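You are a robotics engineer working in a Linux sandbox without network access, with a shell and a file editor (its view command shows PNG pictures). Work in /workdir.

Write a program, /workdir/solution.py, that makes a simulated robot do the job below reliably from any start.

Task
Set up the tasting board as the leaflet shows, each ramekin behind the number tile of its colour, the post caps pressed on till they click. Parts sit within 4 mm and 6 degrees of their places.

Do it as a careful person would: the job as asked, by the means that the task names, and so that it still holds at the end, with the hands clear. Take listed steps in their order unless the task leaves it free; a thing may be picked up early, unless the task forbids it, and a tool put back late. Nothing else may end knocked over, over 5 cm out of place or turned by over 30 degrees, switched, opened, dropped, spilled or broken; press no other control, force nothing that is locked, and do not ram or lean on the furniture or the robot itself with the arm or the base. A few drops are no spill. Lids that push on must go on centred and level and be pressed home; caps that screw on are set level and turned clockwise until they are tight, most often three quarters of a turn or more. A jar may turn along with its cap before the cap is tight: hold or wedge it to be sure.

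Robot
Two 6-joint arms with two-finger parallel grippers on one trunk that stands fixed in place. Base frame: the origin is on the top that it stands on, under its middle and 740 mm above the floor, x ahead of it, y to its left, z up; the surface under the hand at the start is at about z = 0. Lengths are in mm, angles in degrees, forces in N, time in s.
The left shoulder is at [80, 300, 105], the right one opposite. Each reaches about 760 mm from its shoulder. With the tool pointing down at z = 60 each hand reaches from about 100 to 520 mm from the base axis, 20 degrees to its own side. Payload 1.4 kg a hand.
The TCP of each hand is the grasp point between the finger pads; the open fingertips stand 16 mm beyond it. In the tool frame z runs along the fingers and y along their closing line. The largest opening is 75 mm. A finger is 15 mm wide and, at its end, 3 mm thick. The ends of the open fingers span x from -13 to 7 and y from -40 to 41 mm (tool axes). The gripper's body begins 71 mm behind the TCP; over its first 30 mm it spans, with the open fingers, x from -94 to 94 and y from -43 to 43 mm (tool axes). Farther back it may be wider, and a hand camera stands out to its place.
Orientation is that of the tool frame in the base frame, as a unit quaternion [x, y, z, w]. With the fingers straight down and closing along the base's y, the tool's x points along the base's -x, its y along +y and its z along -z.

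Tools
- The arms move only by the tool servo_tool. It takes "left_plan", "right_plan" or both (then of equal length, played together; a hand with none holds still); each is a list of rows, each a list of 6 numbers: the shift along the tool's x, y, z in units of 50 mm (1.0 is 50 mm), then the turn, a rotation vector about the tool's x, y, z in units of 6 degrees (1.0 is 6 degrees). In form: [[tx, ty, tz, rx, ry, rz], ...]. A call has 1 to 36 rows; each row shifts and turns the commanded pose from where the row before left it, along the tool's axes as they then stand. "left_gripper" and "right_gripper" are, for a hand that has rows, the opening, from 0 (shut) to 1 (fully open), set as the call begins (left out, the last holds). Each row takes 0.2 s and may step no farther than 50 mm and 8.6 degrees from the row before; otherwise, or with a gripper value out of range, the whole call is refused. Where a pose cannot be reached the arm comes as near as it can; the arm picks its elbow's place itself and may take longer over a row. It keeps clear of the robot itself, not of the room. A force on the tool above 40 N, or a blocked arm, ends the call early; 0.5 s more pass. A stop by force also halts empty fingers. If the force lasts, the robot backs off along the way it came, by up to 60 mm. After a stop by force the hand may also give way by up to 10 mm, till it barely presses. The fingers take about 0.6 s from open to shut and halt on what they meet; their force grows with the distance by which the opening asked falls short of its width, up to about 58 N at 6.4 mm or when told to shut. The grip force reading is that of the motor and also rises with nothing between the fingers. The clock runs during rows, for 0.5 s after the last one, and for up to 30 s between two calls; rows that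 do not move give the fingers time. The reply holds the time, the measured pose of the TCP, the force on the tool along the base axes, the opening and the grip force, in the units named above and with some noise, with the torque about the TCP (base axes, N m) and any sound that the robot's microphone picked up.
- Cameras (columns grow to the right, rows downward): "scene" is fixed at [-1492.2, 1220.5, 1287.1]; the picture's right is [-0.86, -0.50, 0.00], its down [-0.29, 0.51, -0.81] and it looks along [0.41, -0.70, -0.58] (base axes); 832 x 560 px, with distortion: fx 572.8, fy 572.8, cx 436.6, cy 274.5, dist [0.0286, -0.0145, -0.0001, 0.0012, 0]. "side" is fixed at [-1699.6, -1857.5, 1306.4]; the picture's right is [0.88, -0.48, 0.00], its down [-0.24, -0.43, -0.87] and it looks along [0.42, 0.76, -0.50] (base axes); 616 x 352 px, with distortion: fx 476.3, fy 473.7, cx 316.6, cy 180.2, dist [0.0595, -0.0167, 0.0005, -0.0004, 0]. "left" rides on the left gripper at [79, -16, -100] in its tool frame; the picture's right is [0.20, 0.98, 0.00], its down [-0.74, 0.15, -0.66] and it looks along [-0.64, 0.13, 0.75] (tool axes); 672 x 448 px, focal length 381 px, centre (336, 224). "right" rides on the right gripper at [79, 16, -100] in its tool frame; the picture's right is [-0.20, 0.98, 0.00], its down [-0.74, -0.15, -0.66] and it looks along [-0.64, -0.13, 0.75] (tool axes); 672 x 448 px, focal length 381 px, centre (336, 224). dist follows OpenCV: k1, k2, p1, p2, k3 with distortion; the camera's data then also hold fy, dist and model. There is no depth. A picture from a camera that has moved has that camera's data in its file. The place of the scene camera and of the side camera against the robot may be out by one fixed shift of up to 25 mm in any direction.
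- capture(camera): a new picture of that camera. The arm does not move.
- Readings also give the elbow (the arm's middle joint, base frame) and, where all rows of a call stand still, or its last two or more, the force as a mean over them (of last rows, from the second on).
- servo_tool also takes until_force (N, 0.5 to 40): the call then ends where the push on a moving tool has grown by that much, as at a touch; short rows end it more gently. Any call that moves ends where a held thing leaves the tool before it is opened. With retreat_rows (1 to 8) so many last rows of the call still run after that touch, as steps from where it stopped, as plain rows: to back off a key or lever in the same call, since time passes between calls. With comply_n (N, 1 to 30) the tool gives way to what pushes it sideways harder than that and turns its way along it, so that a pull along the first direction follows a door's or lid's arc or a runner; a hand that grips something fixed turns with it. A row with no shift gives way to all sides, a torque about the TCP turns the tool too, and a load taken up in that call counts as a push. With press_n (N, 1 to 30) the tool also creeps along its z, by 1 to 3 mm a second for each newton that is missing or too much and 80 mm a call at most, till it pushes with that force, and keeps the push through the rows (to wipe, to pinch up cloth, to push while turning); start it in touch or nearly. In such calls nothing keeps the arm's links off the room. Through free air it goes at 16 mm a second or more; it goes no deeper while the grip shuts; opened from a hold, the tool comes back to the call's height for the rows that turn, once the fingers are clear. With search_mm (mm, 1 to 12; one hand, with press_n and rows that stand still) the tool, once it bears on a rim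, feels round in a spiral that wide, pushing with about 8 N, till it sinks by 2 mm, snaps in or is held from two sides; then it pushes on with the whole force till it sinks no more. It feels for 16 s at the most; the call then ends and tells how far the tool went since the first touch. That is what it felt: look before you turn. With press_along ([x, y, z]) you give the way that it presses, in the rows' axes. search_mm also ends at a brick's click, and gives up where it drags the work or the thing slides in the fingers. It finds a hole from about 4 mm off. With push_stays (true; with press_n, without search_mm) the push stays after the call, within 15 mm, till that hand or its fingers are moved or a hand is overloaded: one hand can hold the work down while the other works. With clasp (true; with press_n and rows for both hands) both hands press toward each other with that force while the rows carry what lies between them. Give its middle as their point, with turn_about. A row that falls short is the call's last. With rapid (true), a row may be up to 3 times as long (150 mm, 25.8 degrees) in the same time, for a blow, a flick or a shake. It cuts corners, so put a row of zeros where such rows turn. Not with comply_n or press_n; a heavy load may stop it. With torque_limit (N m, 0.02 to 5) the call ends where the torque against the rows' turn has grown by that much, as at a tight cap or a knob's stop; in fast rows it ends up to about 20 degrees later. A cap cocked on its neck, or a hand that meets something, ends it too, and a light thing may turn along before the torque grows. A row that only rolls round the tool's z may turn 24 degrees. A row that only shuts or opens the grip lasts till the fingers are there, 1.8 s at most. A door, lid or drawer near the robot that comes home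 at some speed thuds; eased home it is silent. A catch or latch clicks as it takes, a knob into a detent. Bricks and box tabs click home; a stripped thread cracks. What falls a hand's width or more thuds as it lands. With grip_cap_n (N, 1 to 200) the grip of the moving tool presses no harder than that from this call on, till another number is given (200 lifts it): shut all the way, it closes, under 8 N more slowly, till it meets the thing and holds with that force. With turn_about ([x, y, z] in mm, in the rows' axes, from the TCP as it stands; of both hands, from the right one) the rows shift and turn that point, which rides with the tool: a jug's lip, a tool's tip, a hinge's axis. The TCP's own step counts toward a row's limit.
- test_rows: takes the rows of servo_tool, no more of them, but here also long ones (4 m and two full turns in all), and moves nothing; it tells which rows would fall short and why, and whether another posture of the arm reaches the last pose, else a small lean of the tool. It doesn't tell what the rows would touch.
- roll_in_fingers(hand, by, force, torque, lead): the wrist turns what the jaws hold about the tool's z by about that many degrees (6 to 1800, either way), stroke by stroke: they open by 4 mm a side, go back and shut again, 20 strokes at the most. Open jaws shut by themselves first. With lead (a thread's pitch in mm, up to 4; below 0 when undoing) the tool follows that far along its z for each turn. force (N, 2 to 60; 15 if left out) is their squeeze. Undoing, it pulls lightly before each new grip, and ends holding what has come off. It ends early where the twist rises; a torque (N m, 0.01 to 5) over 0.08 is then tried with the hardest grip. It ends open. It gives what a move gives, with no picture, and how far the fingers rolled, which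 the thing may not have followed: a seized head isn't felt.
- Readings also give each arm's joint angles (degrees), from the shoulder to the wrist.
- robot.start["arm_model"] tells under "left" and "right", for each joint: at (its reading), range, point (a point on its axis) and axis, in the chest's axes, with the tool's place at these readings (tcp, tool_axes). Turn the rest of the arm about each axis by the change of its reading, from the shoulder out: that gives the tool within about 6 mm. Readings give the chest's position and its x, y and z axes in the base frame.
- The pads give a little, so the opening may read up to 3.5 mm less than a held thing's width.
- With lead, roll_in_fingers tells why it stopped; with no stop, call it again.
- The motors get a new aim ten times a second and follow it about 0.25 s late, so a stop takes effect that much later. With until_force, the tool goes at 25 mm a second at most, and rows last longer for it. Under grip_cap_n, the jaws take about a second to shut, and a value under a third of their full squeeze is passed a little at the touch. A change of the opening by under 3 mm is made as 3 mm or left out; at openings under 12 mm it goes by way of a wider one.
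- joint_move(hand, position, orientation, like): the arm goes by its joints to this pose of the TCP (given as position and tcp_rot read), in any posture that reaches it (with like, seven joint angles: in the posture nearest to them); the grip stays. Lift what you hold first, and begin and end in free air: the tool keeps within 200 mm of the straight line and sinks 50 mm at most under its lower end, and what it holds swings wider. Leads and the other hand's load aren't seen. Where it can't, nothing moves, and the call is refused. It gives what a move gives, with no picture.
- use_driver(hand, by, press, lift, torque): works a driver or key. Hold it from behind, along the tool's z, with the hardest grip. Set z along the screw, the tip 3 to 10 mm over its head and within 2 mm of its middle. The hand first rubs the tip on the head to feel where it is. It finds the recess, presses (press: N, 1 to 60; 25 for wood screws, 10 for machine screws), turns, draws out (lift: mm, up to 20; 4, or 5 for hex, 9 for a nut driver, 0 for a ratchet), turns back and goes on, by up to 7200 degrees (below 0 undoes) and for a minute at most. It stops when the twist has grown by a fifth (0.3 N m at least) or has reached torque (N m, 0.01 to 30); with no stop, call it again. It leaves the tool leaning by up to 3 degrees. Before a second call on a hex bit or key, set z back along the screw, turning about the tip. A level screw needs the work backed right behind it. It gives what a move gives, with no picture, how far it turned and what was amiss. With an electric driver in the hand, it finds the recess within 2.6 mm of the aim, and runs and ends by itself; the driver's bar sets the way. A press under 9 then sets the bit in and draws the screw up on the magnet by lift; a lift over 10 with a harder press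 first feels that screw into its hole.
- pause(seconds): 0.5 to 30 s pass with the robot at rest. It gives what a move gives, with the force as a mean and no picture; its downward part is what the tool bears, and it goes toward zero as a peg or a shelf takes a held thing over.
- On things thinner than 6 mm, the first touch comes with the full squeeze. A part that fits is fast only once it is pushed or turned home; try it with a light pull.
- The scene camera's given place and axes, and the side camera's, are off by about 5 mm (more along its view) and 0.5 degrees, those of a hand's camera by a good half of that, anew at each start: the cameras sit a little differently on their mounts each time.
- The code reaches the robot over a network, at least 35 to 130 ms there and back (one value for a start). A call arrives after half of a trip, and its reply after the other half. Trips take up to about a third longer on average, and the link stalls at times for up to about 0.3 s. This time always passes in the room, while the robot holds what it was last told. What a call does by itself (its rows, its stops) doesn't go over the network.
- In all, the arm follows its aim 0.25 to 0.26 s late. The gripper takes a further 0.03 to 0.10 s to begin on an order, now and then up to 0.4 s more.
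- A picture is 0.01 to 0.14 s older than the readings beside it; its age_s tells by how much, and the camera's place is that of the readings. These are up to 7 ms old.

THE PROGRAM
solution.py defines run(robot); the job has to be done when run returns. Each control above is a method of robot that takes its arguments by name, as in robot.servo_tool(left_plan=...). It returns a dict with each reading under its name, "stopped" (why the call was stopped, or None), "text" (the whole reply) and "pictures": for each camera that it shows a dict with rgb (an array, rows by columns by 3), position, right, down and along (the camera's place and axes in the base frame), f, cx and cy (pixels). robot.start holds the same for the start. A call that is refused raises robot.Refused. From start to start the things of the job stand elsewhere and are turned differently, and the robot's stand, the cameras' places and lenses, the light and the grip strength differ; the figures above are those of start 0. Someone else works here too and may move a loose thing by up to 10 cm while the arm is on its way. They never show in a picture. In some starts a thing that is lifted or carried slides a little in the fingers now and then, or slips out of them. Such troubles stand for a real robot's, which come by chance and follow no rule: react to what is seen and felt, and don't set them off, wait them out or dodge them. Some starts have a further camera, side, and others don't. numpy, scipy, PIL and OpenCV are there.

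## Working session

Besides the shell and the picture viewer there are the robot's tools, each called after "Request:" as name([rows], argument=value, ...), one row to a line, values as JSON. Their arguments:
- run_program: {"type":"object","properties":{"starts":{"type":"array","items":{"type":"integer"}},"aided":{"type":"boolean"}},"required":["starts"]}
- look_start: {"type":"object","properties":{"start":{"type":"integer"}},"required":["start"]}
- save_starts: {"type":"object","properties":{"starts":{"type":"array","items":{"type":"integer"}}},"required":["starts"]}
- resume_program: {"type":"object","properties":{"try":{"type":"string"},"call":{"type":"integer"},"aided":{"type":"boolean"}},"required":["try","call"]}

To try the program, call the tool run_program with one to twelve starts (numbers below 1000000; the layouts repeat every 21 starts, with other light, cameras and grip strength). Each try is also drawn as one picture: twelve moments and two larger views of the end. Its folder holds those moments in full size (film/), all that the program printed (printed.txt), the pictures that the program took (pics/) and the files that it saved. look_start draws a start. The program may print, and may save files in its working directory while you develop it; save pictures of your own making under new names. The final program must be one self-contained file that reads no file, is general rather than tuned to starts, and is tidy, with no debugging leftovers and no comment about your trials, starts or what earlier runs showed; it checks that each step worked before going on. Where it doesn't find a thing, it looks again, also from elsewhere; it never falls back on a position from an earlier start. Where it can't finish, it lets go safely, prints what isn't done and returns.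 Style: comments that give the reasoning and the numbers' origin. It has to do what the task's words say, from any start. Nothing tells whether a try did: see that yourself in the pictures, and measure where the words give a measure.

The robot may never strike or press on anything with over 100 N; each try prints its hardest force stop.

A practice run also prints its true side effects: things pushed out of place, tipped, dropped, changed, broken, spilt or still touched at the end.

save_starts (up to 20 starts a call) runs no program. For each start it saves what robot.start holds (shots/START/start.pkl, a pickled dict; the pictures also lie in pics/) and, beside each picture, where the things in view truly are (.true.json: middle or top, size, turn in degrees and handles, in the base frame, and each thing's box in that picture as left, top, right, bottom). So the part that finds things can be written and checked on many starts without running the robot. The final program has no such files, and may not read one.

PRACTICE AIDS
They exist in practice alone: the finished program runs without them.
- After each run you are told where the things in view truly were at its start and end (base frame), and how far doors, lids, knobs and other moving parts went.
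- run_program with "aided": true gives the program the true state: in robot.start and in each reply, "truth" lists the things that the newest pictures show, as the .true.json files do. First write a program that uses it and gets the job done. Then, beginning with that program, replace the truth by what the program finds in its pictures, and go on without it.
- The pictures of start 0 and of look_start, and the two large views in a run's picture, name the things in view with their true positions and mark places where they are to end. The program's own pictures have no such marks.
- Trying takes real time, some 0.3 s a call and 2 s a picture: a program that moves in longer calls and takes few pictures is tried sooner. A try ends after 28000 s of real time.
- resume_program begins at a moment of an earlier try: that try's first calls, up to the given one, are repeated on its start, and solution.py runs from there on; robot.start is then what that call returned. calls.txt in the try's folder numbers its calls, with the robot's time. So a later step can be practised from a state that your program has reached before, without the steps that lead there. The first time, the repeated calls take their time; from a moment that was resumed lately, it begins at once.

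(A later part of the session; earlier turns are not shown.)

View /workdir/view/a.png

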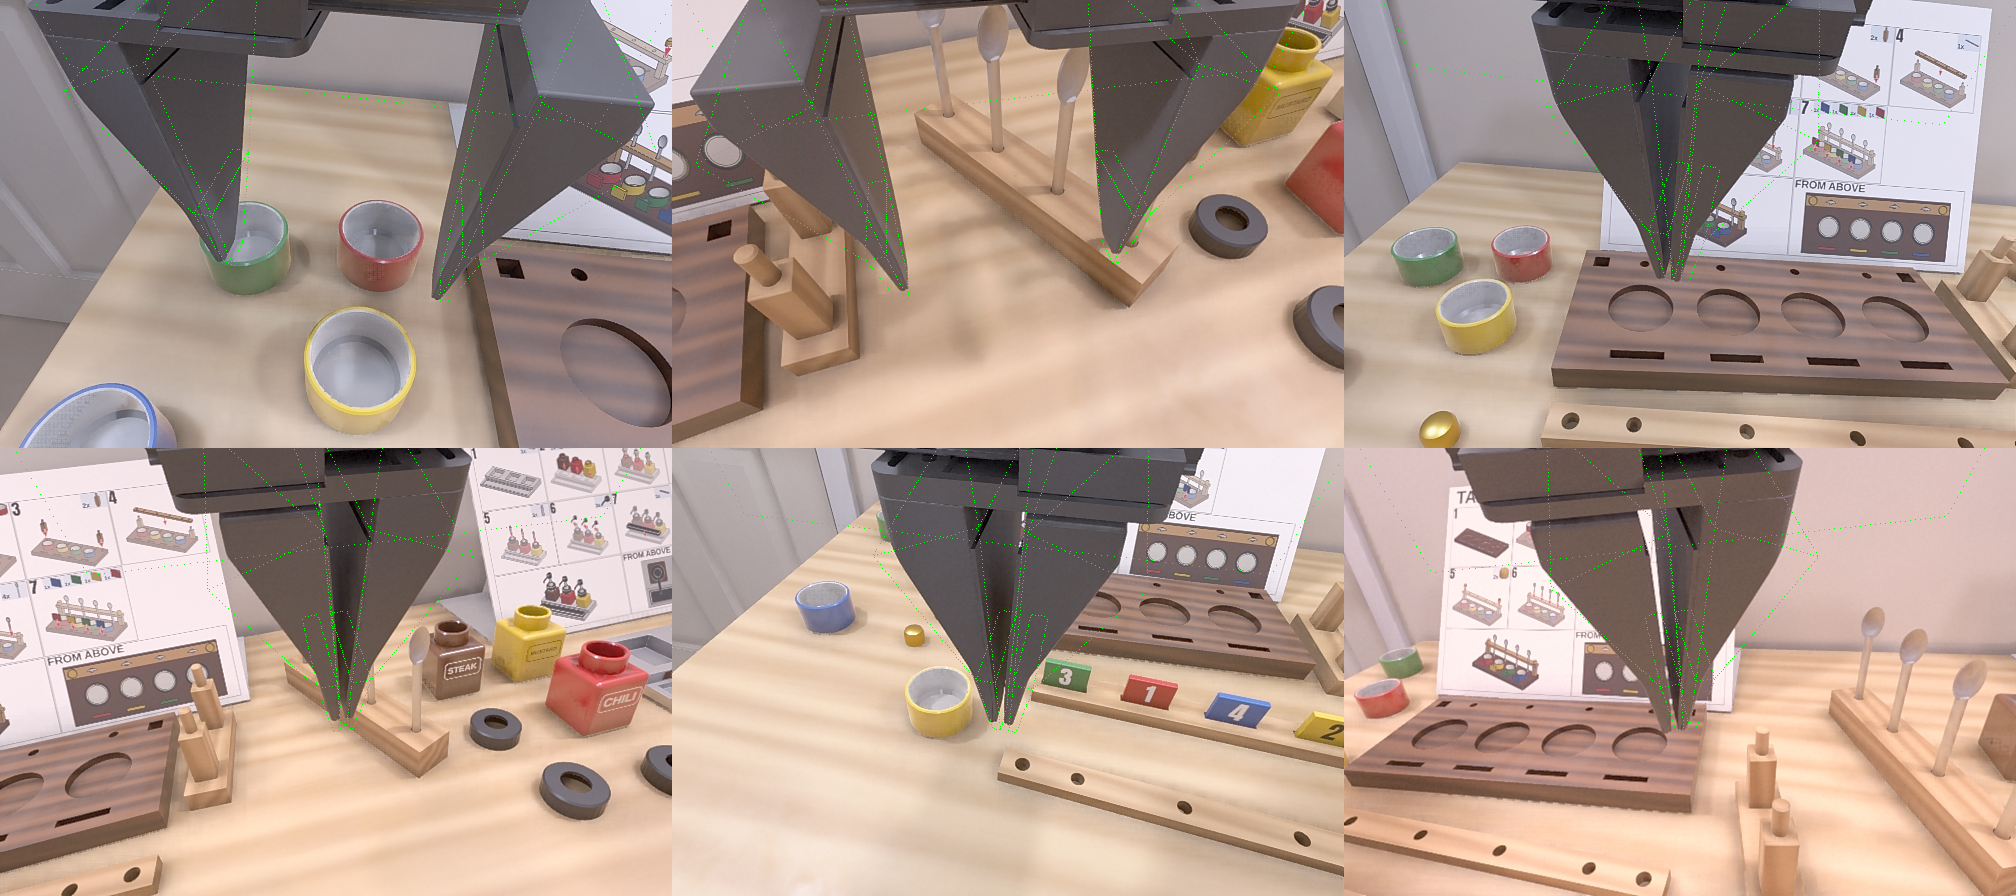

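```bash
cd /workdir; ls; wc -l src/* dev/*; cat src/a_geom.py src/b_arm.py
```

```text
data
dev
pics
runs
shots
solution.py
src
start0
view
       0 src/__pycache__
     158 src/a_geom.py
      88 src/b_arm.py
     156 src/c_shapes.py
     203 src/d_sight.py
     156 src/e_world.py
       0 dev/__pycache__
  142056 dev/cal0.pkl
      11 dev/crop.py
      18 dev/data.py
      33 dev/errm.py
      22 dev/fing.py
      90 dev/fit0.py
      43 dev/kin.py
      41 dev/lib0.py
      14 dev/logw.py
      13 dev/mont.py
      28 dev/ov0.py
      14 dev/stiff.py
      18 dev/t1.py
      13 dev/t2.py
      14 dev/t3.py
       7 dev/t4.py
      10 dev/t5.py
      23 dev/tri0.py
      15 dev/truth.py
  143244 total
import cv2
import numpy as np
from scipy.spatial.transform import Rotation

DEG = np.pi / 180
HANDS = ("left", "right")


# ---------------------------------------------------------------- poses and the arm's geometry

def turn(axis, angle):
    """Rotation matrices about the coordinate axis 0, 1 or 2, for one angle or an array of them."""
    angle = np.asarray(angle, float)
    i, j = (axis + 1) % 3, (axis + 2) % 3
    R = np.zeros(angle.shape + (3, 3))
    R[..., axis, axis] = 1
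    R[..., i, i] = R[..., j, j] = np.cos(angle)
    R[..., j, i] = np.sin(angle)
    R[..., i, j] = -R[..., j, i]
    return R


def pose(p=(0, 0, 0), R=np.eye(3)):
    p = np.asarray(p, float)
    T = np.zeros(np.broadcast_shapes(p.shape[:-1], R.shape[:-2]) + (4, 4))
    T[..., :3, :3], T[..., :3, 3], T[..., 3, 3] = R, p, 1
    return T


def flat(x, y, z=0.0, yaw=0.0):
    return pose([x, y, z], turn(2, yaw))


def inv(T):
    R = np.swapaxes(T[..., :3, :3], -1, -2)
    return pose(-(R @ T[..., :3, 3:])[..., 0], R)


def apply(T, points):
    return np.asarray(points, float) @ T[:3, :3].T + T[:3, 3]


def shifted(T, by):
    T = np.array(T)
    T[..., :3, 3] += by
    return T


def rotvec(R):
    return Rotation.from_matrix(R).as_rotvec()


def twist(x):
    """The small motion (shift, rotation vector) as a pose."""
    return pose(x[:3], Rotation.from_rotvec(x[3:]).as_matrix())


def adjoint(T):
    """Carries a small motion from the frame T to the frame that T is given in."""
    A = np.zeros((6, 6))
    A[:3, :3] = A[3:, 3:] = T[:3, :3]
    A[:3, 3:] = np.cross(T[:3, 3], T[:3, :3].T).T
    return A


def unit(v):
    v = np.asarray(v, float)
    return v / np.maximum(np.linalg.norm(v, axis=-1, keepdims=True), 1e-9)


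def heading(T):
    return np.arctan2(T[1, 0], T[0, 0])


def pointing(yaw, pitch, roll=0.0):
    """Tool axes: fingers down, then tipped forward by pitch and swung to the bearing yaw."""
    return turn(2, yaw) @ turn(1, np.pi - np.asarray(pitch)) @ turn(2, roll)


class Chain:
    """One arm: a vertical axis, three parallel pitch axes, then wrist yaw and roll, which meet."""

    USED = [0, 1, 3, 4, 5, 6]  # the third of the seven readings is a dummy

    def __init__(self, start, hand):
        model = start["arm_model"][hand]
        chest = np.array(start["chest position"])
        at = np.radians(model["at"])[self.USED]
        point = np.array(model["point"])[self.USED] + chest
        if model["axis"][0][2] < 0:  # this arm counts swing, wrist yaw and roll the other way round
            at = at * [-1, 1, 1, 1, -1, -1] + [0, 0, 0, 0, np.pi, 0]
        self.limits = np.radians(model["range"])[self.USED].clip(-120 * DEG, None)
        self.base = point[0] * [1, 1, 0]
        point = (point - self.base) @ turn(2, at[0])
        self.shoulder = point[1] * [1, 0, 1]
        upper, fore = point[2] - point[1], point[3] - point[2]
        link = turn(1, at[1:4].sum())[:, 2]
        self.lengths = np.array([np.linalg.norm(upper), np.linalg.norm(fore), (point[4] - point[3]) @ link])
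        self.bend = np.arctan2(fore[0], fore[2]) - at[1] - at[2]
        self.tip = np.zeros(3)
        wrist = self.fk(at)
        self.tip = apply(inv(wrist), np.array(model["tcp"]) + chest)

    def joints(self, q):
        """Shoulder, elbow, wrist pitch axis and wrist centre."""
        angle = np.cumsum(q[..., 1:4], -1) + [0, self.bend, 0]
        links = np.stack([np.sin(angle), 0 * angle, np.cos(angle)], -1) * self.lengths[:, None]
        links = np.concatenate([0 * links[..., :1, :], links], -2)
        return self.base + (self.shoulder + np.cumsum(links, -2)) @ turn(2, -q[..., 0])

    def fk(self, q):
        R = (turn(2, q[..., 0]) @ turn(1, q[..., 1:4].sum(-1))
             @ turn(0, q[..., 4] - np.pi / 2) @ turn(2, q[..., 5]))
        return pose(self.joints(q)[..., 3, :] + R @ self.tip, R)

    def ik(self, T):
        """Joint angles with the elbow up; NaN beyond the arm's length."""
        R = T[..., :3, :3]
        w = T[..., :3, 3] - R @ self.tip - self.base
        swing = np.arctan2(w[..., 1], w[..., 0])
        M = turn(2, -swing) @ R
        pitch = np.arctan2(M[..., 0, 2], M[..., 2, 2]) % (2 * np.pi)
        a, b, c = self.lengths
        r = np.hypot(w[..., 0], w[..., 1]) - c * np.sin(pitch) - self.shoulder[0]
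        z = w[..., 2] - c * np.cos(pitch) - self.shoulder[2]
        cos = (r * r + z * z - a * a - b * b) / (2 * a * b)
        elbow = np.arccos(np.where(np.abs(cos) < 1, cos, np.nan))
        lean = np.arctan2(r, z) - np.arctan2(b * np.sin(elbow), a + b * np.cos(elbow))
        return np.stack([swing, lean, elbow - self.bend, pitch - lean - elbow + self.bend,
                         np.pi / 2 - np.arcsin(np.clip(M[..., 1, 2], -1, 1)),
                         np.arctan2(M[..., 1, 0], M[..., 1, 1])], -1)

    def screws(self, q):
        """The motion about the base's origin that one radian of each joint gives (6 x 6)."""
        swing = turn(2, q[0])
        link = swing @ turn(1, q[1:4].sum())
        axes = np.array([[0, 0, 1], swing[:, 1], swing[:, 1], swing[:, 1], link[:, 0],
                         link @ turn(0, q[4] - np.pi / 2)[:, 2]])
        points = np.vstack([self.base, self.joints(q)[[0, 1, 2, 3, 3]]])
        return np.vstack([np.cross(points, axes).T, axes.T])

    def jacobian(self, q, point):
        """How a point that rides with the hand moves with each joint (3 x 6)."""
        S = self.screws(q)
        return S[:3] + np.cross(S[3:].T, point).T

    def room(self, q):
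        """Degrees left to the nearest joint limit; negative where the pose is out of reach."""
        gap = np.minimum(q - self.limits[:, 0], self.limits[:, 1] - q).min(-1) / DEG
        return np.nan_to_num(gap, nan=-90)

    def weight(self, q):
        """Rough gravity torque on each joint in N m, from point masses of 1.3 to 0.4 kg."""
        j = self.joints(q)
        centres = [(j[0] + j[1]) / 2, (j[1] + j[2]) / 2, (j[2] + j[3]) / 2, j[3],
                   apply(self.fk(q), [-44, 0, -100])]
        return -sum(self.jacobian(q, c)[2] * (np.arange(6) <= i + 1) * kg * 9.81e-3
                    for i, (c, kg) in enumerate(zip(centres, (1.3, 1.0, 0.45, 0.4, 0.7))))
from a_geom import *


# ---------------------------------------------------------------- driving a soft arm

class Arm:
    """Drives one arm in joint space through servo_tool's rows and makes up for joint friction.

    A joint only follows once its command leads it by a certain angle. That lead is learnt for
    either direction after every free move and added to the next commands."""

    STIFFNESS = np.array([80, 80, 80, 10, 10, 10.0])  # N m per radian, from force against sag

    def __init__(self, robot, hand):
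        self.robot, self.hand = robot, hand
        self.chain = Chain(robot.start, hand)
        self.read(robot.start)
        self.aim = self.q.copy()
        self.learnt = np.zeros((2, 6))
        self.aim_lost = False

    def read(self, reply):
        R = Rotation.from_quat(reply[self.hand + "_tcp_rot"]).as_matrix()
        self.q = self.chain.ik(pose(reply[self.hand + "_position"], R))
        self.width = reply[self.hand + "_gripper_width"]

    def lead(self, q, way):
        """How far the command must lead each joint to move it down (-1) or up (+1)."""
        friction = np.array([0.5, 1.0, 1.0, 1.2, 0.6, 0.5]) * DEG
        return way * friction + self.learnt[(way > 0).astype(int), np.arange(6)]

    def send(self, aims, **more):
        """Plays commanded joint angles, one row each. Returns the last reply."""
        text = ""
        for first in range(0, len(aims), 36):
            batch = np.vstack([self.aim, aims[first:first + 36]])
            T = self.chain.fk(batch)
            step = inv(T[:-1]) @ T[1:]
            rows = np.hstack([step[:, :3, 3] / 50, rotvec(step[:, :3, :3]) / DEG / 6])
            reply = self.robot.servo_tool(**{self.hand + "_plan": rows.tolist()}, **more)
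            self.read(reply)
            self.aim = batch[-1]
            text += reply["text"]
            if reply["stopped"]:
                self.aim, self.aim_lost = self.q.copy(), True
                break
        self.heard = text
        return reply

    def rows(self, aims, mm, deg):
        """Splits the way through the commanded joint angles into rows of at most mm and deg."""
        out, last = [], self.aim
        for aim in aims:
            step = inv(self.chain.fk(last)) @ self.chain.fk(aim)
            size = max(np.linalg.norm(step[:3, 3]) / mm, np.linalg.norm(rotvec(step[:3, :3])) / DEG / deg,
                       np.abs(aim - last).max() / DEG / deg)
            out += list(np.linspace(last, aim, int(size) + 2)[1:])
            last = aim
        return np.array(out + [last])

    def follow(self, path, learn=True, **more):
        """Moves the joint readings through path; a joint that is not to move keeps its command."""
        start, at, lead = self.q.copy(), self.q.copy(), self.aim - self.q
        aims, ways, since = [], np.zeros(6), self.q.copy()
        for q in path:
            moving = np.abs(q - at) > 0.01 * DEG
            way = np.where(moving, np.sign(q - at), ways)
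            since = np.where(way != ways, at, since)
            lead = np.where(moving, self.lead(q, way), lead)
            if not aims:  # take up most of the slack first, so that all joints set off together
                aims.append(self.aim + 0.8 * (at + lead - self.aim))
            aims.append(q + lead)
            at, ways = q, way
        lost = self.aim_lost
        reply = self.send(self.rows(aims, 32, 7), **more)
        if learn and not reply["stopped"]:
            moved = (self.q - since) * ways > np.where(np.abs(at - start) < 3 * DEG, 0.12, 1.0) * DEG
            surprise = np.where(moved, self.aim - self.q - self.lead(self.q, ways), 0)
            if lost:  # after a stop the command is unknown, and this move shows where it lies
                self.aim, self.aim_lost = self.aim - surprise, moved[1:4].sum() < 2
            else:
                self.learnt[(ways > 0).astype(int), np.arange(6)] += surprise
        return reply

    def grip(self, mm, force=200):
        """Sets the opening, and waits the second that the fingers may take."""
        return self.send(np.tile(self.aim, (5, 1)), grip_cap_n=force,
                         **{self.hand + "_gripper": float(np.clip(mm / 75, 0, 1))})wc: src/__pycache__: Is a directory
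wc: dev/__pycache__: Is a directory
```

```bash
cd /workdir; cat src/c_shapes.py src/d_sight.py
```

```text
from a_geom import *
from scipy.spatial import ConvexHull


# ---------------------------------------------------------------- shapes

def along(a, b, step):
    """Points from a to b, about step apart, and the vector from each to the next."""
    n = max(1, int(round(np.linalg.norm(b - a) / step)))
    return a + (b - a) * (np.arange(n)[:, None] + 0.5) / n, np.tile((b - a) / n, (n, 1))


def ring(radius, n):
    angle = (np.arange(n) + 0.5) * 2 * np.pi / n
    return radius * np.stack([np.cos(angle), np.sin(angle), 0 * angle], -1)


def oblong(x, y):
    return np.array([[-x, -y, 0], [x, -y, 0], [x, y, 0], [-x, y, 0]]) / 2


class Piece:
    """A convex solid. A smooth one shows only its outline, any other shows its edges."""

    def __init__(self, corners, smooth=False):
        self.corners, self.smooth = np.array(corners, float), smooth
        self.centre = (self.corners.min(0) + self.corners.max(0)) / 2
        self.radius = np.linalg.norm(self.corners - self.centre, axis=1).max()
        self.edges = []  # start, end and the normals of the two faces that meet there
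        if smooth:
            normals = np.vstack([ring(1, 12) @ turn(2, 15 * DEG), [[0, 0, 1], [0, 0, -1]]])
        else:
            hull = ConvexHull(self.corners)
            faces = hull.equations[:, :3]
            normals = np.unique(faces.round(4) + 0.0, axis=0)
            for i, others in enumerate(hull.neighbors):
                for k, j in enumerate(others):
                    if i < j and faces[i] @ faces[j] < 0.97:
                        self.edges.append((*self.corners[np.delete(hull.simplices[i], k)], faces[i], faces[j]))
        self.planes = np.column_stack([normals, -(self.corners @ normals.T).max(0)])

    def skin(self, step):
        """Points all over the surface, about step apart."""
        low, high = self.corners.min(0), self.corners.max(0)
        axes = [np.linspace(a, b, int(np.ceil((b - a) / step)) + 1) for a, b in zip(low, high)]
        points = np.stack(np.meshgrid(*axes), -1).reshape(-1, 3)
        points = points[np.abs((points @ self.planes[:, :3].T + self.planes[:, 3]).max(1)) < 0.6 * step]
        for _ in range(4):
            gap = points @ self.planes[:, :3].T + self.planes[:, 3]
            points = points - self.planes[gap.argmax(1), :3] * gap.max(1)[:, None]
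        points = np.vstack([along(a, b, step)[0] for a, b, _, _ in self.edges] + [points])
        points = points[np.unique(np.round(points / (0.7 * step)), axis=0, return_index=True)[1]]
        return points if self.smooth else np.vstack([self.corners, points])


def box(x, y, z):
    """A block between the given bounds; a single number stands for a centred length."""
    x, y, z = [(-s / 2, s / 2) if np.isscalar(s) else s for s in (x, y, z)]
    return Piece([[a, b, c] for a in x for b in y for c in z])


def lathe(profile, squash=1.0):
    """The solid that a profile of (radius, height) sweeps about z, flattened along y by squash."""
    return Piece(np.vstack([ring(r, 48) * [1, squash, 1] + [0, 0, z] for r, z in profile]), smooth=True)


def rim(loop, at, wall=0):
    """The edges of a level loop. With wall 1 or -1 they only count where the wall below them,
    facing out or in, is seen as well."""
    loop, up = loop + at, np.array([0, 0, 1.0])
    return [(a, b, up, wall * unit(np.cross(b - a, up)) if wall else up)
            for a, b in zip(loop, np.roll(loop, -1, 0))]


class Shape:
    """Convex pieces, and rims (of holes, say) that lie on the first of them."""

    def __init__(self, pieces, rims=()):
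        self.pieces = pieces
        self.corners = np.vstack([p.corners for p in pieces])
        self.centre = (self.corners.min(0) + self.corners.max(0)) / 2
        self.radius = np.linalg.norm(self.corners - self.centre, axis=1).max()
        lines = [([e], i, True) for i, p in enumerate(pieces) for e in p.edges] + [(r, 0, False) for r in rims]
        rows = [np.zeros((0, 15))]
        for number, (edges, piece, border) in enumerate(lines):
            for a, b, one, other in edges:
                points, steps = along(a, b, 1.0)
                rows.append(np.hstack([points, steps, np.tile([*one, *other, number, piece, border], (len(points), 1))]))
        self.marks, self.lines = np.vstack(rows), len(lines)

    def outline(self, eye, f, px):
        """What an eye at that place sees of the shape, about px pixels apart: points, directions,
        the line and the piece that each belongs to."""
        m = self.marks
        ray = unit(eye - m[:, :3])
        one, other = (ray * m[:, 6:9]).sum(1), (ray * m[:, 9:12]).sum(1)
        crease, border = np.minimum(one, other) > 0.1, (one * other < 0) & (m[:, 14] > 0)
        rows = [m[crease | border][:, [0, 1, 2, 3, 4, 5, 12, 13]]]
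        for i, piece in enumerate(self.pieces):
            if piece.smooth:
                ahead = unit(piece.centre - eye)
                side = unit(np.cross(ahead, [0.01, 0.02, 1]))
                seen = (piece.corners - eye) @ np.array([side, np.cross(ahead, side), ahead]).T
                hull = cv2.convexHull((1000 * seen[:, :2] / seen[:, 2:]).astype(np.float32), returnPoints=False)[:, 0]
                loop = piece.corners[np.append(hull, hull[0])]
                run = np.append(0, np.linalg.norm(np.diff(loop, axis=0), axis=1).cumsum())
                stops = np.linspace(0, run[-1], int(run[-1] / 0.7) + 2)
                loop = np.column_stack([np.interp(stops, run, c) for c in loop.T])
                steps = np.diff(loop, axis=0)
                quarter = np.round(np.arctan2(steps @ side, steps @ np.cross(ahead, side)) / (np.pi / 2)) % 4
                rows.append(np.column_stack([loop[:-1] + steps / 2, steps, self.lines + 4 * i + quarter,
                                             np.full(len(steps), i)]))
        m = np.vstack(rows)
        ray = m[:, :3] - eye
        length = np.linalg.norm(np.cross(m[:, 3:6], ray), axis=1) / (ray * ray).sum(1) * f
        m = m[np.diff(np.floor(length.cumsum() / px), prepend=0) > 0]
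        return m[:, :3], unit(m[:, 3:6]), m[:, 6].astype(int), m[:, 7].astype(int)


# All sizes are in mm and were measured by fitting edges in calibrated pictures. Each thing's origin
# lies in the middle of its foot; x is its length (to the robot's right on the board), z is up.
BOARD_TOP = 24
COLUMNS = (-114, -38, 38, 114)  # of recesses, slots and spoon holes
POST_X, RAIL_Y, RECESS_Y, SLOT_Y = 156, 52, -6, -56
BOWL = [(12 * np.cos(a), 114 + 17 * np.sin(a)) for a in np.linspace(-1.5, 1.5, 21)]
SHAPES = {
    "board": Shape([box(348, 140, (0, BOARD_TOP))],
                   [rim(ring(27.75, 48), (x, RECESS_Y, BOARD_TOP), -1) for x in COLUMNS]
                   + [rim(oblong(41, 7), (x, SLOT_Y, BOARD_TOP)) for x in COLUMNS]
                   + [rim(ring(4.6, 24), (x, RAIL_Y, BOARD_TOP)) for x in COLUMNS]
                   + [rim(oblong(14.6, 14.6), (x, RAIL_Y, BOARD_TOP)) for x in (-POST_X, POST_X)]),
    "rail": Shape([box(344, 24, (0, 12))],
                  [rim(ring(5, 24), (x, 0, 12)) for x in COLUMNS]
                  + [rim(ring(5.5, 24), (x, 0, 12)) for x in (-POST_X, POST_X)]),
    "post": Shape([box(20, 20, (10, 62)), box(14, 14, (0, 10.5)), lathe([(5, 61), (5, 84.5), (3.5, 86)])]),
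    "cap": Shape([lathe([(10.5, 0), (10.5, 14), (8, 16.5), (4, 17.7), (0.1, 18)])]),
    "ramekin": Shape([lathe([(26, 0), (27, 1), (27, 33), (26, 34)])], [rim(ring(24, 48), (0, 0, 34))]),
    "spoon": Shape([lathe([(4, 0), (4, 100)]), lathe(BOWL, 0.2)]),
    "tile": Shape([box(40, 6, (0, 36))]),
    "post stand": Shape([box(110, 35, (0, 16))]),
    "spoon stand": Shape([box(232, 32, (0, 30))]),
    "tile stand": Shape([box(272, 24, (0, 12))]),
    "leaflet": Shape([box(350, (0, 2), (0, 350))]),
}


def finger(side):
    """One finger in the tool frame with its pad at y = 0: a thin tip and a wedge behind it."""
    tip = [(7, 0, 16), (7, 2.7, 15.6), (-3.7, 0, 16), (-3.7, 2.7, 15.6)]
    knee = [(7, 1.3, -10), (7, 7.4, -10), (-26.7, 1.3, -10), (-26.7, 7.4, -10)]
    root = [(7, 3.7, -60), (7, 30, -50), (-68, 3.7, -60), (-68, 30, -60)]
    return Shape([Piece(np.array(c) * [1, side, 1]) for c in (tip + knee, knee + root)])


FINGERS = {side: finger(side) for side in (-1, 1)}
PALM = Shape([box((-92, 22), 90, (-100, -66))])
from c_shapes import *


# ---------------------------------------------------------------- seeing

class View:
    """A hand camera's picture, reduced to its sharp edges, sorted by their direction."""

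    BINS = 12

    def __init__(self, picture, hand):
        self.hand, self.rgb = hand, np.asarray(picture["rgb"])
        self.f, self.middle = picture["f"], np.array([picture["cx"], picture["cy"]])
        axes = np.column_stack([picture[k] for k in ("right", "down", "along")])
        self.told = pose(picture["position"], Rotation.from_matrix(axes).as_matrix())
        image = np.log(self.rgb.astype(np.float32) + 30)  # contrast then counts alike in light and shade
        fine, angle = self.slope(image, 0.8)
        broad = self.slope(image, 2.5)[0]
        y, x = np.mgrid[:fine.shape[0], :fine.shape[1]].astype(np.float32)
        dx, dy = np.cos(angle), np.sin(angle)
        before, after = (cv2.remap(fine, x + s * dx, y + s * dy, cv2.INTER_LINEAR) for s in (-1, 1))
        # Wood grain and shadows are soft, so their slope hardly grows at the finer scale. The
        # picture's median slope stands for its noise.
        edge = (fine >= before) & (fine > after) & (fine > max(0.012, 2.5 * np.median(fine))) & (fine > 1.45 * broad)
        edge[:2] = edge[-2:] = edge[:, :2] = edge[:, -2:] = False
        shift = 0.5 * (before - after)[edge] / (before + after - 2 * fine)[edge]
        self.points = np.column_stack([x[edge] + shift * dx[edge], y[edge] + shift * dy[edge]])
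        self.angles, self.pixels = angle[edge], np.argwhere(edge)
        self.cache = {}

    @staticmethod
    def slope(image, blur):
        """Strength and direction of the steepest change of colour."""
        image = cv2.GaussianBlur(image, (0, 0), blur)
        gx, gy = (cv2.Sobel(image, cv2.CV_32F, *d, scale=1 / 8) for d in ((1, 0), (0, 1)))
        xx, yy, xy = (cv2.transform(g, np.full((1, 3), 1 / 3)) for g in (gx * gx, gy * gy, gx * gy))
        return np.sqrt((xx + yy + np.hypot(xx - yy, 2 * xy)) / 2), np.arctan2(2 * xy, xx - yy) / 2

    def maps(self):
        """For each direction and pixel: the distance to the nearest such edge, and which it is."""
        if "maps" not in self.cache:
            gaps, nearest = [], []
            for b in range(self.BINS):
                chosen = np.flatnonzero(np.abs(np.sin(self.angles - b * np.pi / self.BINS)) < 0.28)
                blank = np.ones(self.rgb.shape[:2], np.uint8)
                blank[tuple(self.pixels[chosen].T)] = 0
                gap, label = cv2.distanceTransformWithLabels(blank, cv2.DIST_L2, 3, labelType=cv2.DIST_LABEL_PIXEL)
                gaps.append(np.minimum(gap * 4, 255).astype(np.uint8))
                nearest.append(np.append(0, chosen).astype(np.uint16)[label])
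            self.cache["maps"] = np.array(gaps), np.array(nearest)
        return self.cache["maps"]

    def project(self, points):
        return points[..., :2] / np.maximum(points[..., 2:], 1) * self.f + self.middle

    def inside(self, uv, margin=3):
        h, w = self.rgb.shape[:2]
        return (uv[..., 0] > margin) & (uv[..., 0] < w - margin) & (uv[..., 1] > margin) & (uv[..., 1] < h - margin)

    def cells(self, uv, bins):
        h, w = self.rgb.shape[:2]
        return (bins * h + (uv[..., 1] + 0.5).astype(int).clip(0, h - 1)) * w + (uv[..., 0] + 0.5).astype(int).clip(0, w - 1)

    def place(self, T, points, directions):
        """Pixels, normals and direction bins of a shape's marks, with T its pose in the camera."""
        X = apply(T, points)
        uv = self.project(X)
        normal = unit(self.project(X + 0.1 * directions @ T[:3, :3].T) - uv) @ np.array([[0, 1], [-1, 0]])
        return uv, normal, np.round(np.arctan2(normal[:, 1], normal[:, 0]) / np.pi * self.BINS).astype(int) % self.BINS

    def motion(self, T, points):
        """How those pixels move with a small motion of the shape in its own frame (N x 2 x 6)."""
        X = apply(T, points)
        rows = (T[None, :2, :3] - (X[:, :2] / X[:, 2:])[:, :, None] * T[2, :3]) * (self.f / X[:, 2])[:, None, None]
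        return np.concatenate([rows, np.cross(points[:, None], rows)], 2)


class Solids:
    """Placed shapes, for asking what they hide and how near things come to them."""

    def __init__(self, placed):
        self.items = []
        for owner, shape, T in placed:
            back = inv(T)
            self.items += [(owner, i, apply(T, p.centre), p.radius, p.planes @ back) for i, p in enumerate(shape.pieces)]
        self.centres = np.array([item[2] for item in self.items]).reshape(-1, 3)
        self.radii = np.array([item[3] for item in self.items])

    def hide(self, eye, points, grow, skip=None):
        """Which points lie behind a solid that is grown by that many mm."""
        hidden = np.zeros(len(points), bool)
        if not len(points):
            return hidden
        rays = points - eye
        to = self.centres - eye
        share = (to @ rays.T / (rays * rays).sum(1)).clip(0, 1)
        near = ((to * to).sum(1)[:, None] - 2 * share * (to @ rays.T) + share ** 2 * (rays * rays).sum(1)
                < (self.radii[:, None] + abs(grow) + 1) ** 2)
        if skip is not None:
            near &= ~skip
        for k in np.flatnonzero(near.any(1)):
            planes, which = self.items[k][4], near[k] & ~hidden
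            start, rate = planes[:, :3] @ eye + planes[:, 3] - grow, rays[which] @ planes[:, :3].T
            cut = -start / np.where(np.abs(rate) < 1e-9, 1e-9, rate)
            enter = np.where(rate <= -1e-9, cut, 0).max(1).clip(0, None)
            hidden[which] = enter < np.where(rate > -1e-9, cut, 1).min(1).clip(None, 1)
        return hidden

    def gaps(self, points, radii, reach=30.0):
        """For each set of balls (B x N x 3), the least distance to any solid, up to reach."""
        least = np.full(len(points), reach)
        low, high = points.min(1) - np.max(radii) - reach, points.max(1) + np.max(radii) + reach
        radii = np.broadcast_to(radii, points.shape[:2])
        for _, _, centre, radius, planes in self.items:
            sets = np.flatnonzero((((centre - centre.clip(low, high)) ** 2).sum(1) < radius ** 2) & (least > -3))
            if len(sets):
                gap = (planes[:, :3] @ points[sets].reshape(-1, 3).T + planes[:, 3:]).max(0).reshape(len(sets), -1)
                least[sets] = np.minimum(least[sets], (gap - radii[sets]).min(1))
        return least


class Match:
    """Fits one shape to a view's edges. T is its expected pose in the camera, spread the
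    covariance of that pose in its own frame, others what may hide it (in the camera's frame)."""

    def __init__(self, view, shape, T, spread, others):
        self.view, self.shape, self.expected, self.others = view, shape, T, others
        self.own = Solids([(None, shape, np.eye(4))])
        self.spread = spread + np.diag([1e-4] * 3 + [1e-9] * 3)
        self.trust = np.linalg.inv(self.spread)
        self.T, self.share, self.found = T, 0.0, 0
        self.sample(T)

    def sample(self, T):
        eye = inv(T)[:3, 3]
        points, directions, lines, pieces = self.shape.outline(eye, self.view.f, 4)
        X = apply(T, points)
        keep = (X[:, 2] > 20) & self.view.inside(self.view.project(X))
        keep[keep] = ~self.own.hide(eye, points[keep], 0.2, pieces[keep] == np.arange(len(self.shape.pieces))[:, None])
        keep[keep] = ~self.others.hide(np.zeros(3), X[keep], 0.9)
        self.points, self.directions, self.lines = points[keep], directions[keep], lines[keep]
        self.count = len(self.points)

    def offset(self, T):
        step = inv(self.expected) @ T
        return np.append(step[:3, 3], rotvec(step[:3, :3]))

    def guesses(self, rng):
        """Likely poses to start from: random ones are weeded and bred at ever finer scales."""
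        few = slice(None, None, max(1, self.count // 150))
        points = self.points[few]
        uv, normal, bins = self.view.place(self.expected, points, self.directions[few])
        root = np.linalg.cholesky(self.spread)
        moves = self.view.motion(self.expected, points) @ root
        blur = np.sqrt((np.einsum("ni,nij->nj", normal, moves) ** 2).sum(1).mean())
        if blur < 0.7:
            return [self.expected], 2.5
        gaps, size = self.view.maps()[0].ravel(), 1.0
        tries = np.vstack([np.zeros(6), 1.2 * rng.standard_normal((int(np.clip(250 * blur, 500, 4000)), 6))])
        while True:
            reach = max(2.0, 0.8 * blur * size)
            gap = gaps[self.view.cells(uv + (tries @ moves.reshape(-1, 6).T).reshape(len(tries), -1, 2), bins)]
            score = (1 - gap / (4 * reach)).clip(0, None).mean(1) - 0.003 * (tries ** 2).sum(1)
            best = tries[np.argsort(-score)[:max(25, len(tries) // 25)]]
            if blur * size < 1.5:
                break
            size *= 0.55
            tries = np.vstack([best, np.repeat(best, 24, 0) + 0.7 * size * rng.standard_normal((24 * len(best), 6))])
        chosen = []
        for x in best:
            if len(chosen) < 3 and all(np.sqrt(((moves @ (x - y)) ** 2).sum(1).mean()) > 2 for y in chosen):
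                chosen.append(x)
        return [self.expected @ twist(root @ x) for x in chosen], 3.0 + 0.15 * blur

    def settle(self, T, reach):
        """Gauss-Newton steps towards the nearest edges, with a shrinking reach in pixels."""
        for step in range(7):
            if step in (0, 3):
                self.sample(T)
            if self.count < 8:
                return None
            uv, normal, bins = self.view.place(T, self.points, self.directions)
            to = self.view.points[self.view.maps()[1].ravel()[self.view.cells(uv, bins)]] - uv
            miss = (to * normal).sum(1)
            scale = max(1.3, reach * 0.75 ** step)
            weight = (1 - (miss / scale) ** 2).clip(0, None) ** 2 * (np.linalg.norm(to, axis=1) < scale + 1.5)
            hit = (np.abs(miss) < 1) & (weight > 0)
            # Each mark is good to 0.4 px, but a whole line may be drawn 0.25 px off.
            weight /= 0.4 ** 2 + 0.25 ** 2 * np.bincount(self.lines, weight)[self.lines]
            J = np.einsum("ni,nij->nj", normal, self.view.motion(T, self.points))
            A, b, x = J.T @ (J * weight[:, None]), J.T @ (weight * miss), self.offset(T)
            if step < 6:
                T = T @ twist(np.linalg.solve(A + self.trust, b - self.trust @ x))
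        return dict(T=T, information=A, pull=b, share=hit.mean(), found=hit.sum(), surprise=x @ self.trust @ x,
                    marks=(uv, hit, miss, self.lines, self.points))

    def run(self, rng):
        if self.count >= 8:
            starts, reach = self.guesses(rng)
            fits = [fit for fit in (self.settle(T, reach) for T in starts) if fit]
            if fits:
                self.__dict__.update(max(fits, key=lambda fit: fit["share"] - 0.004 * fit["surprise"]))
        return self
```

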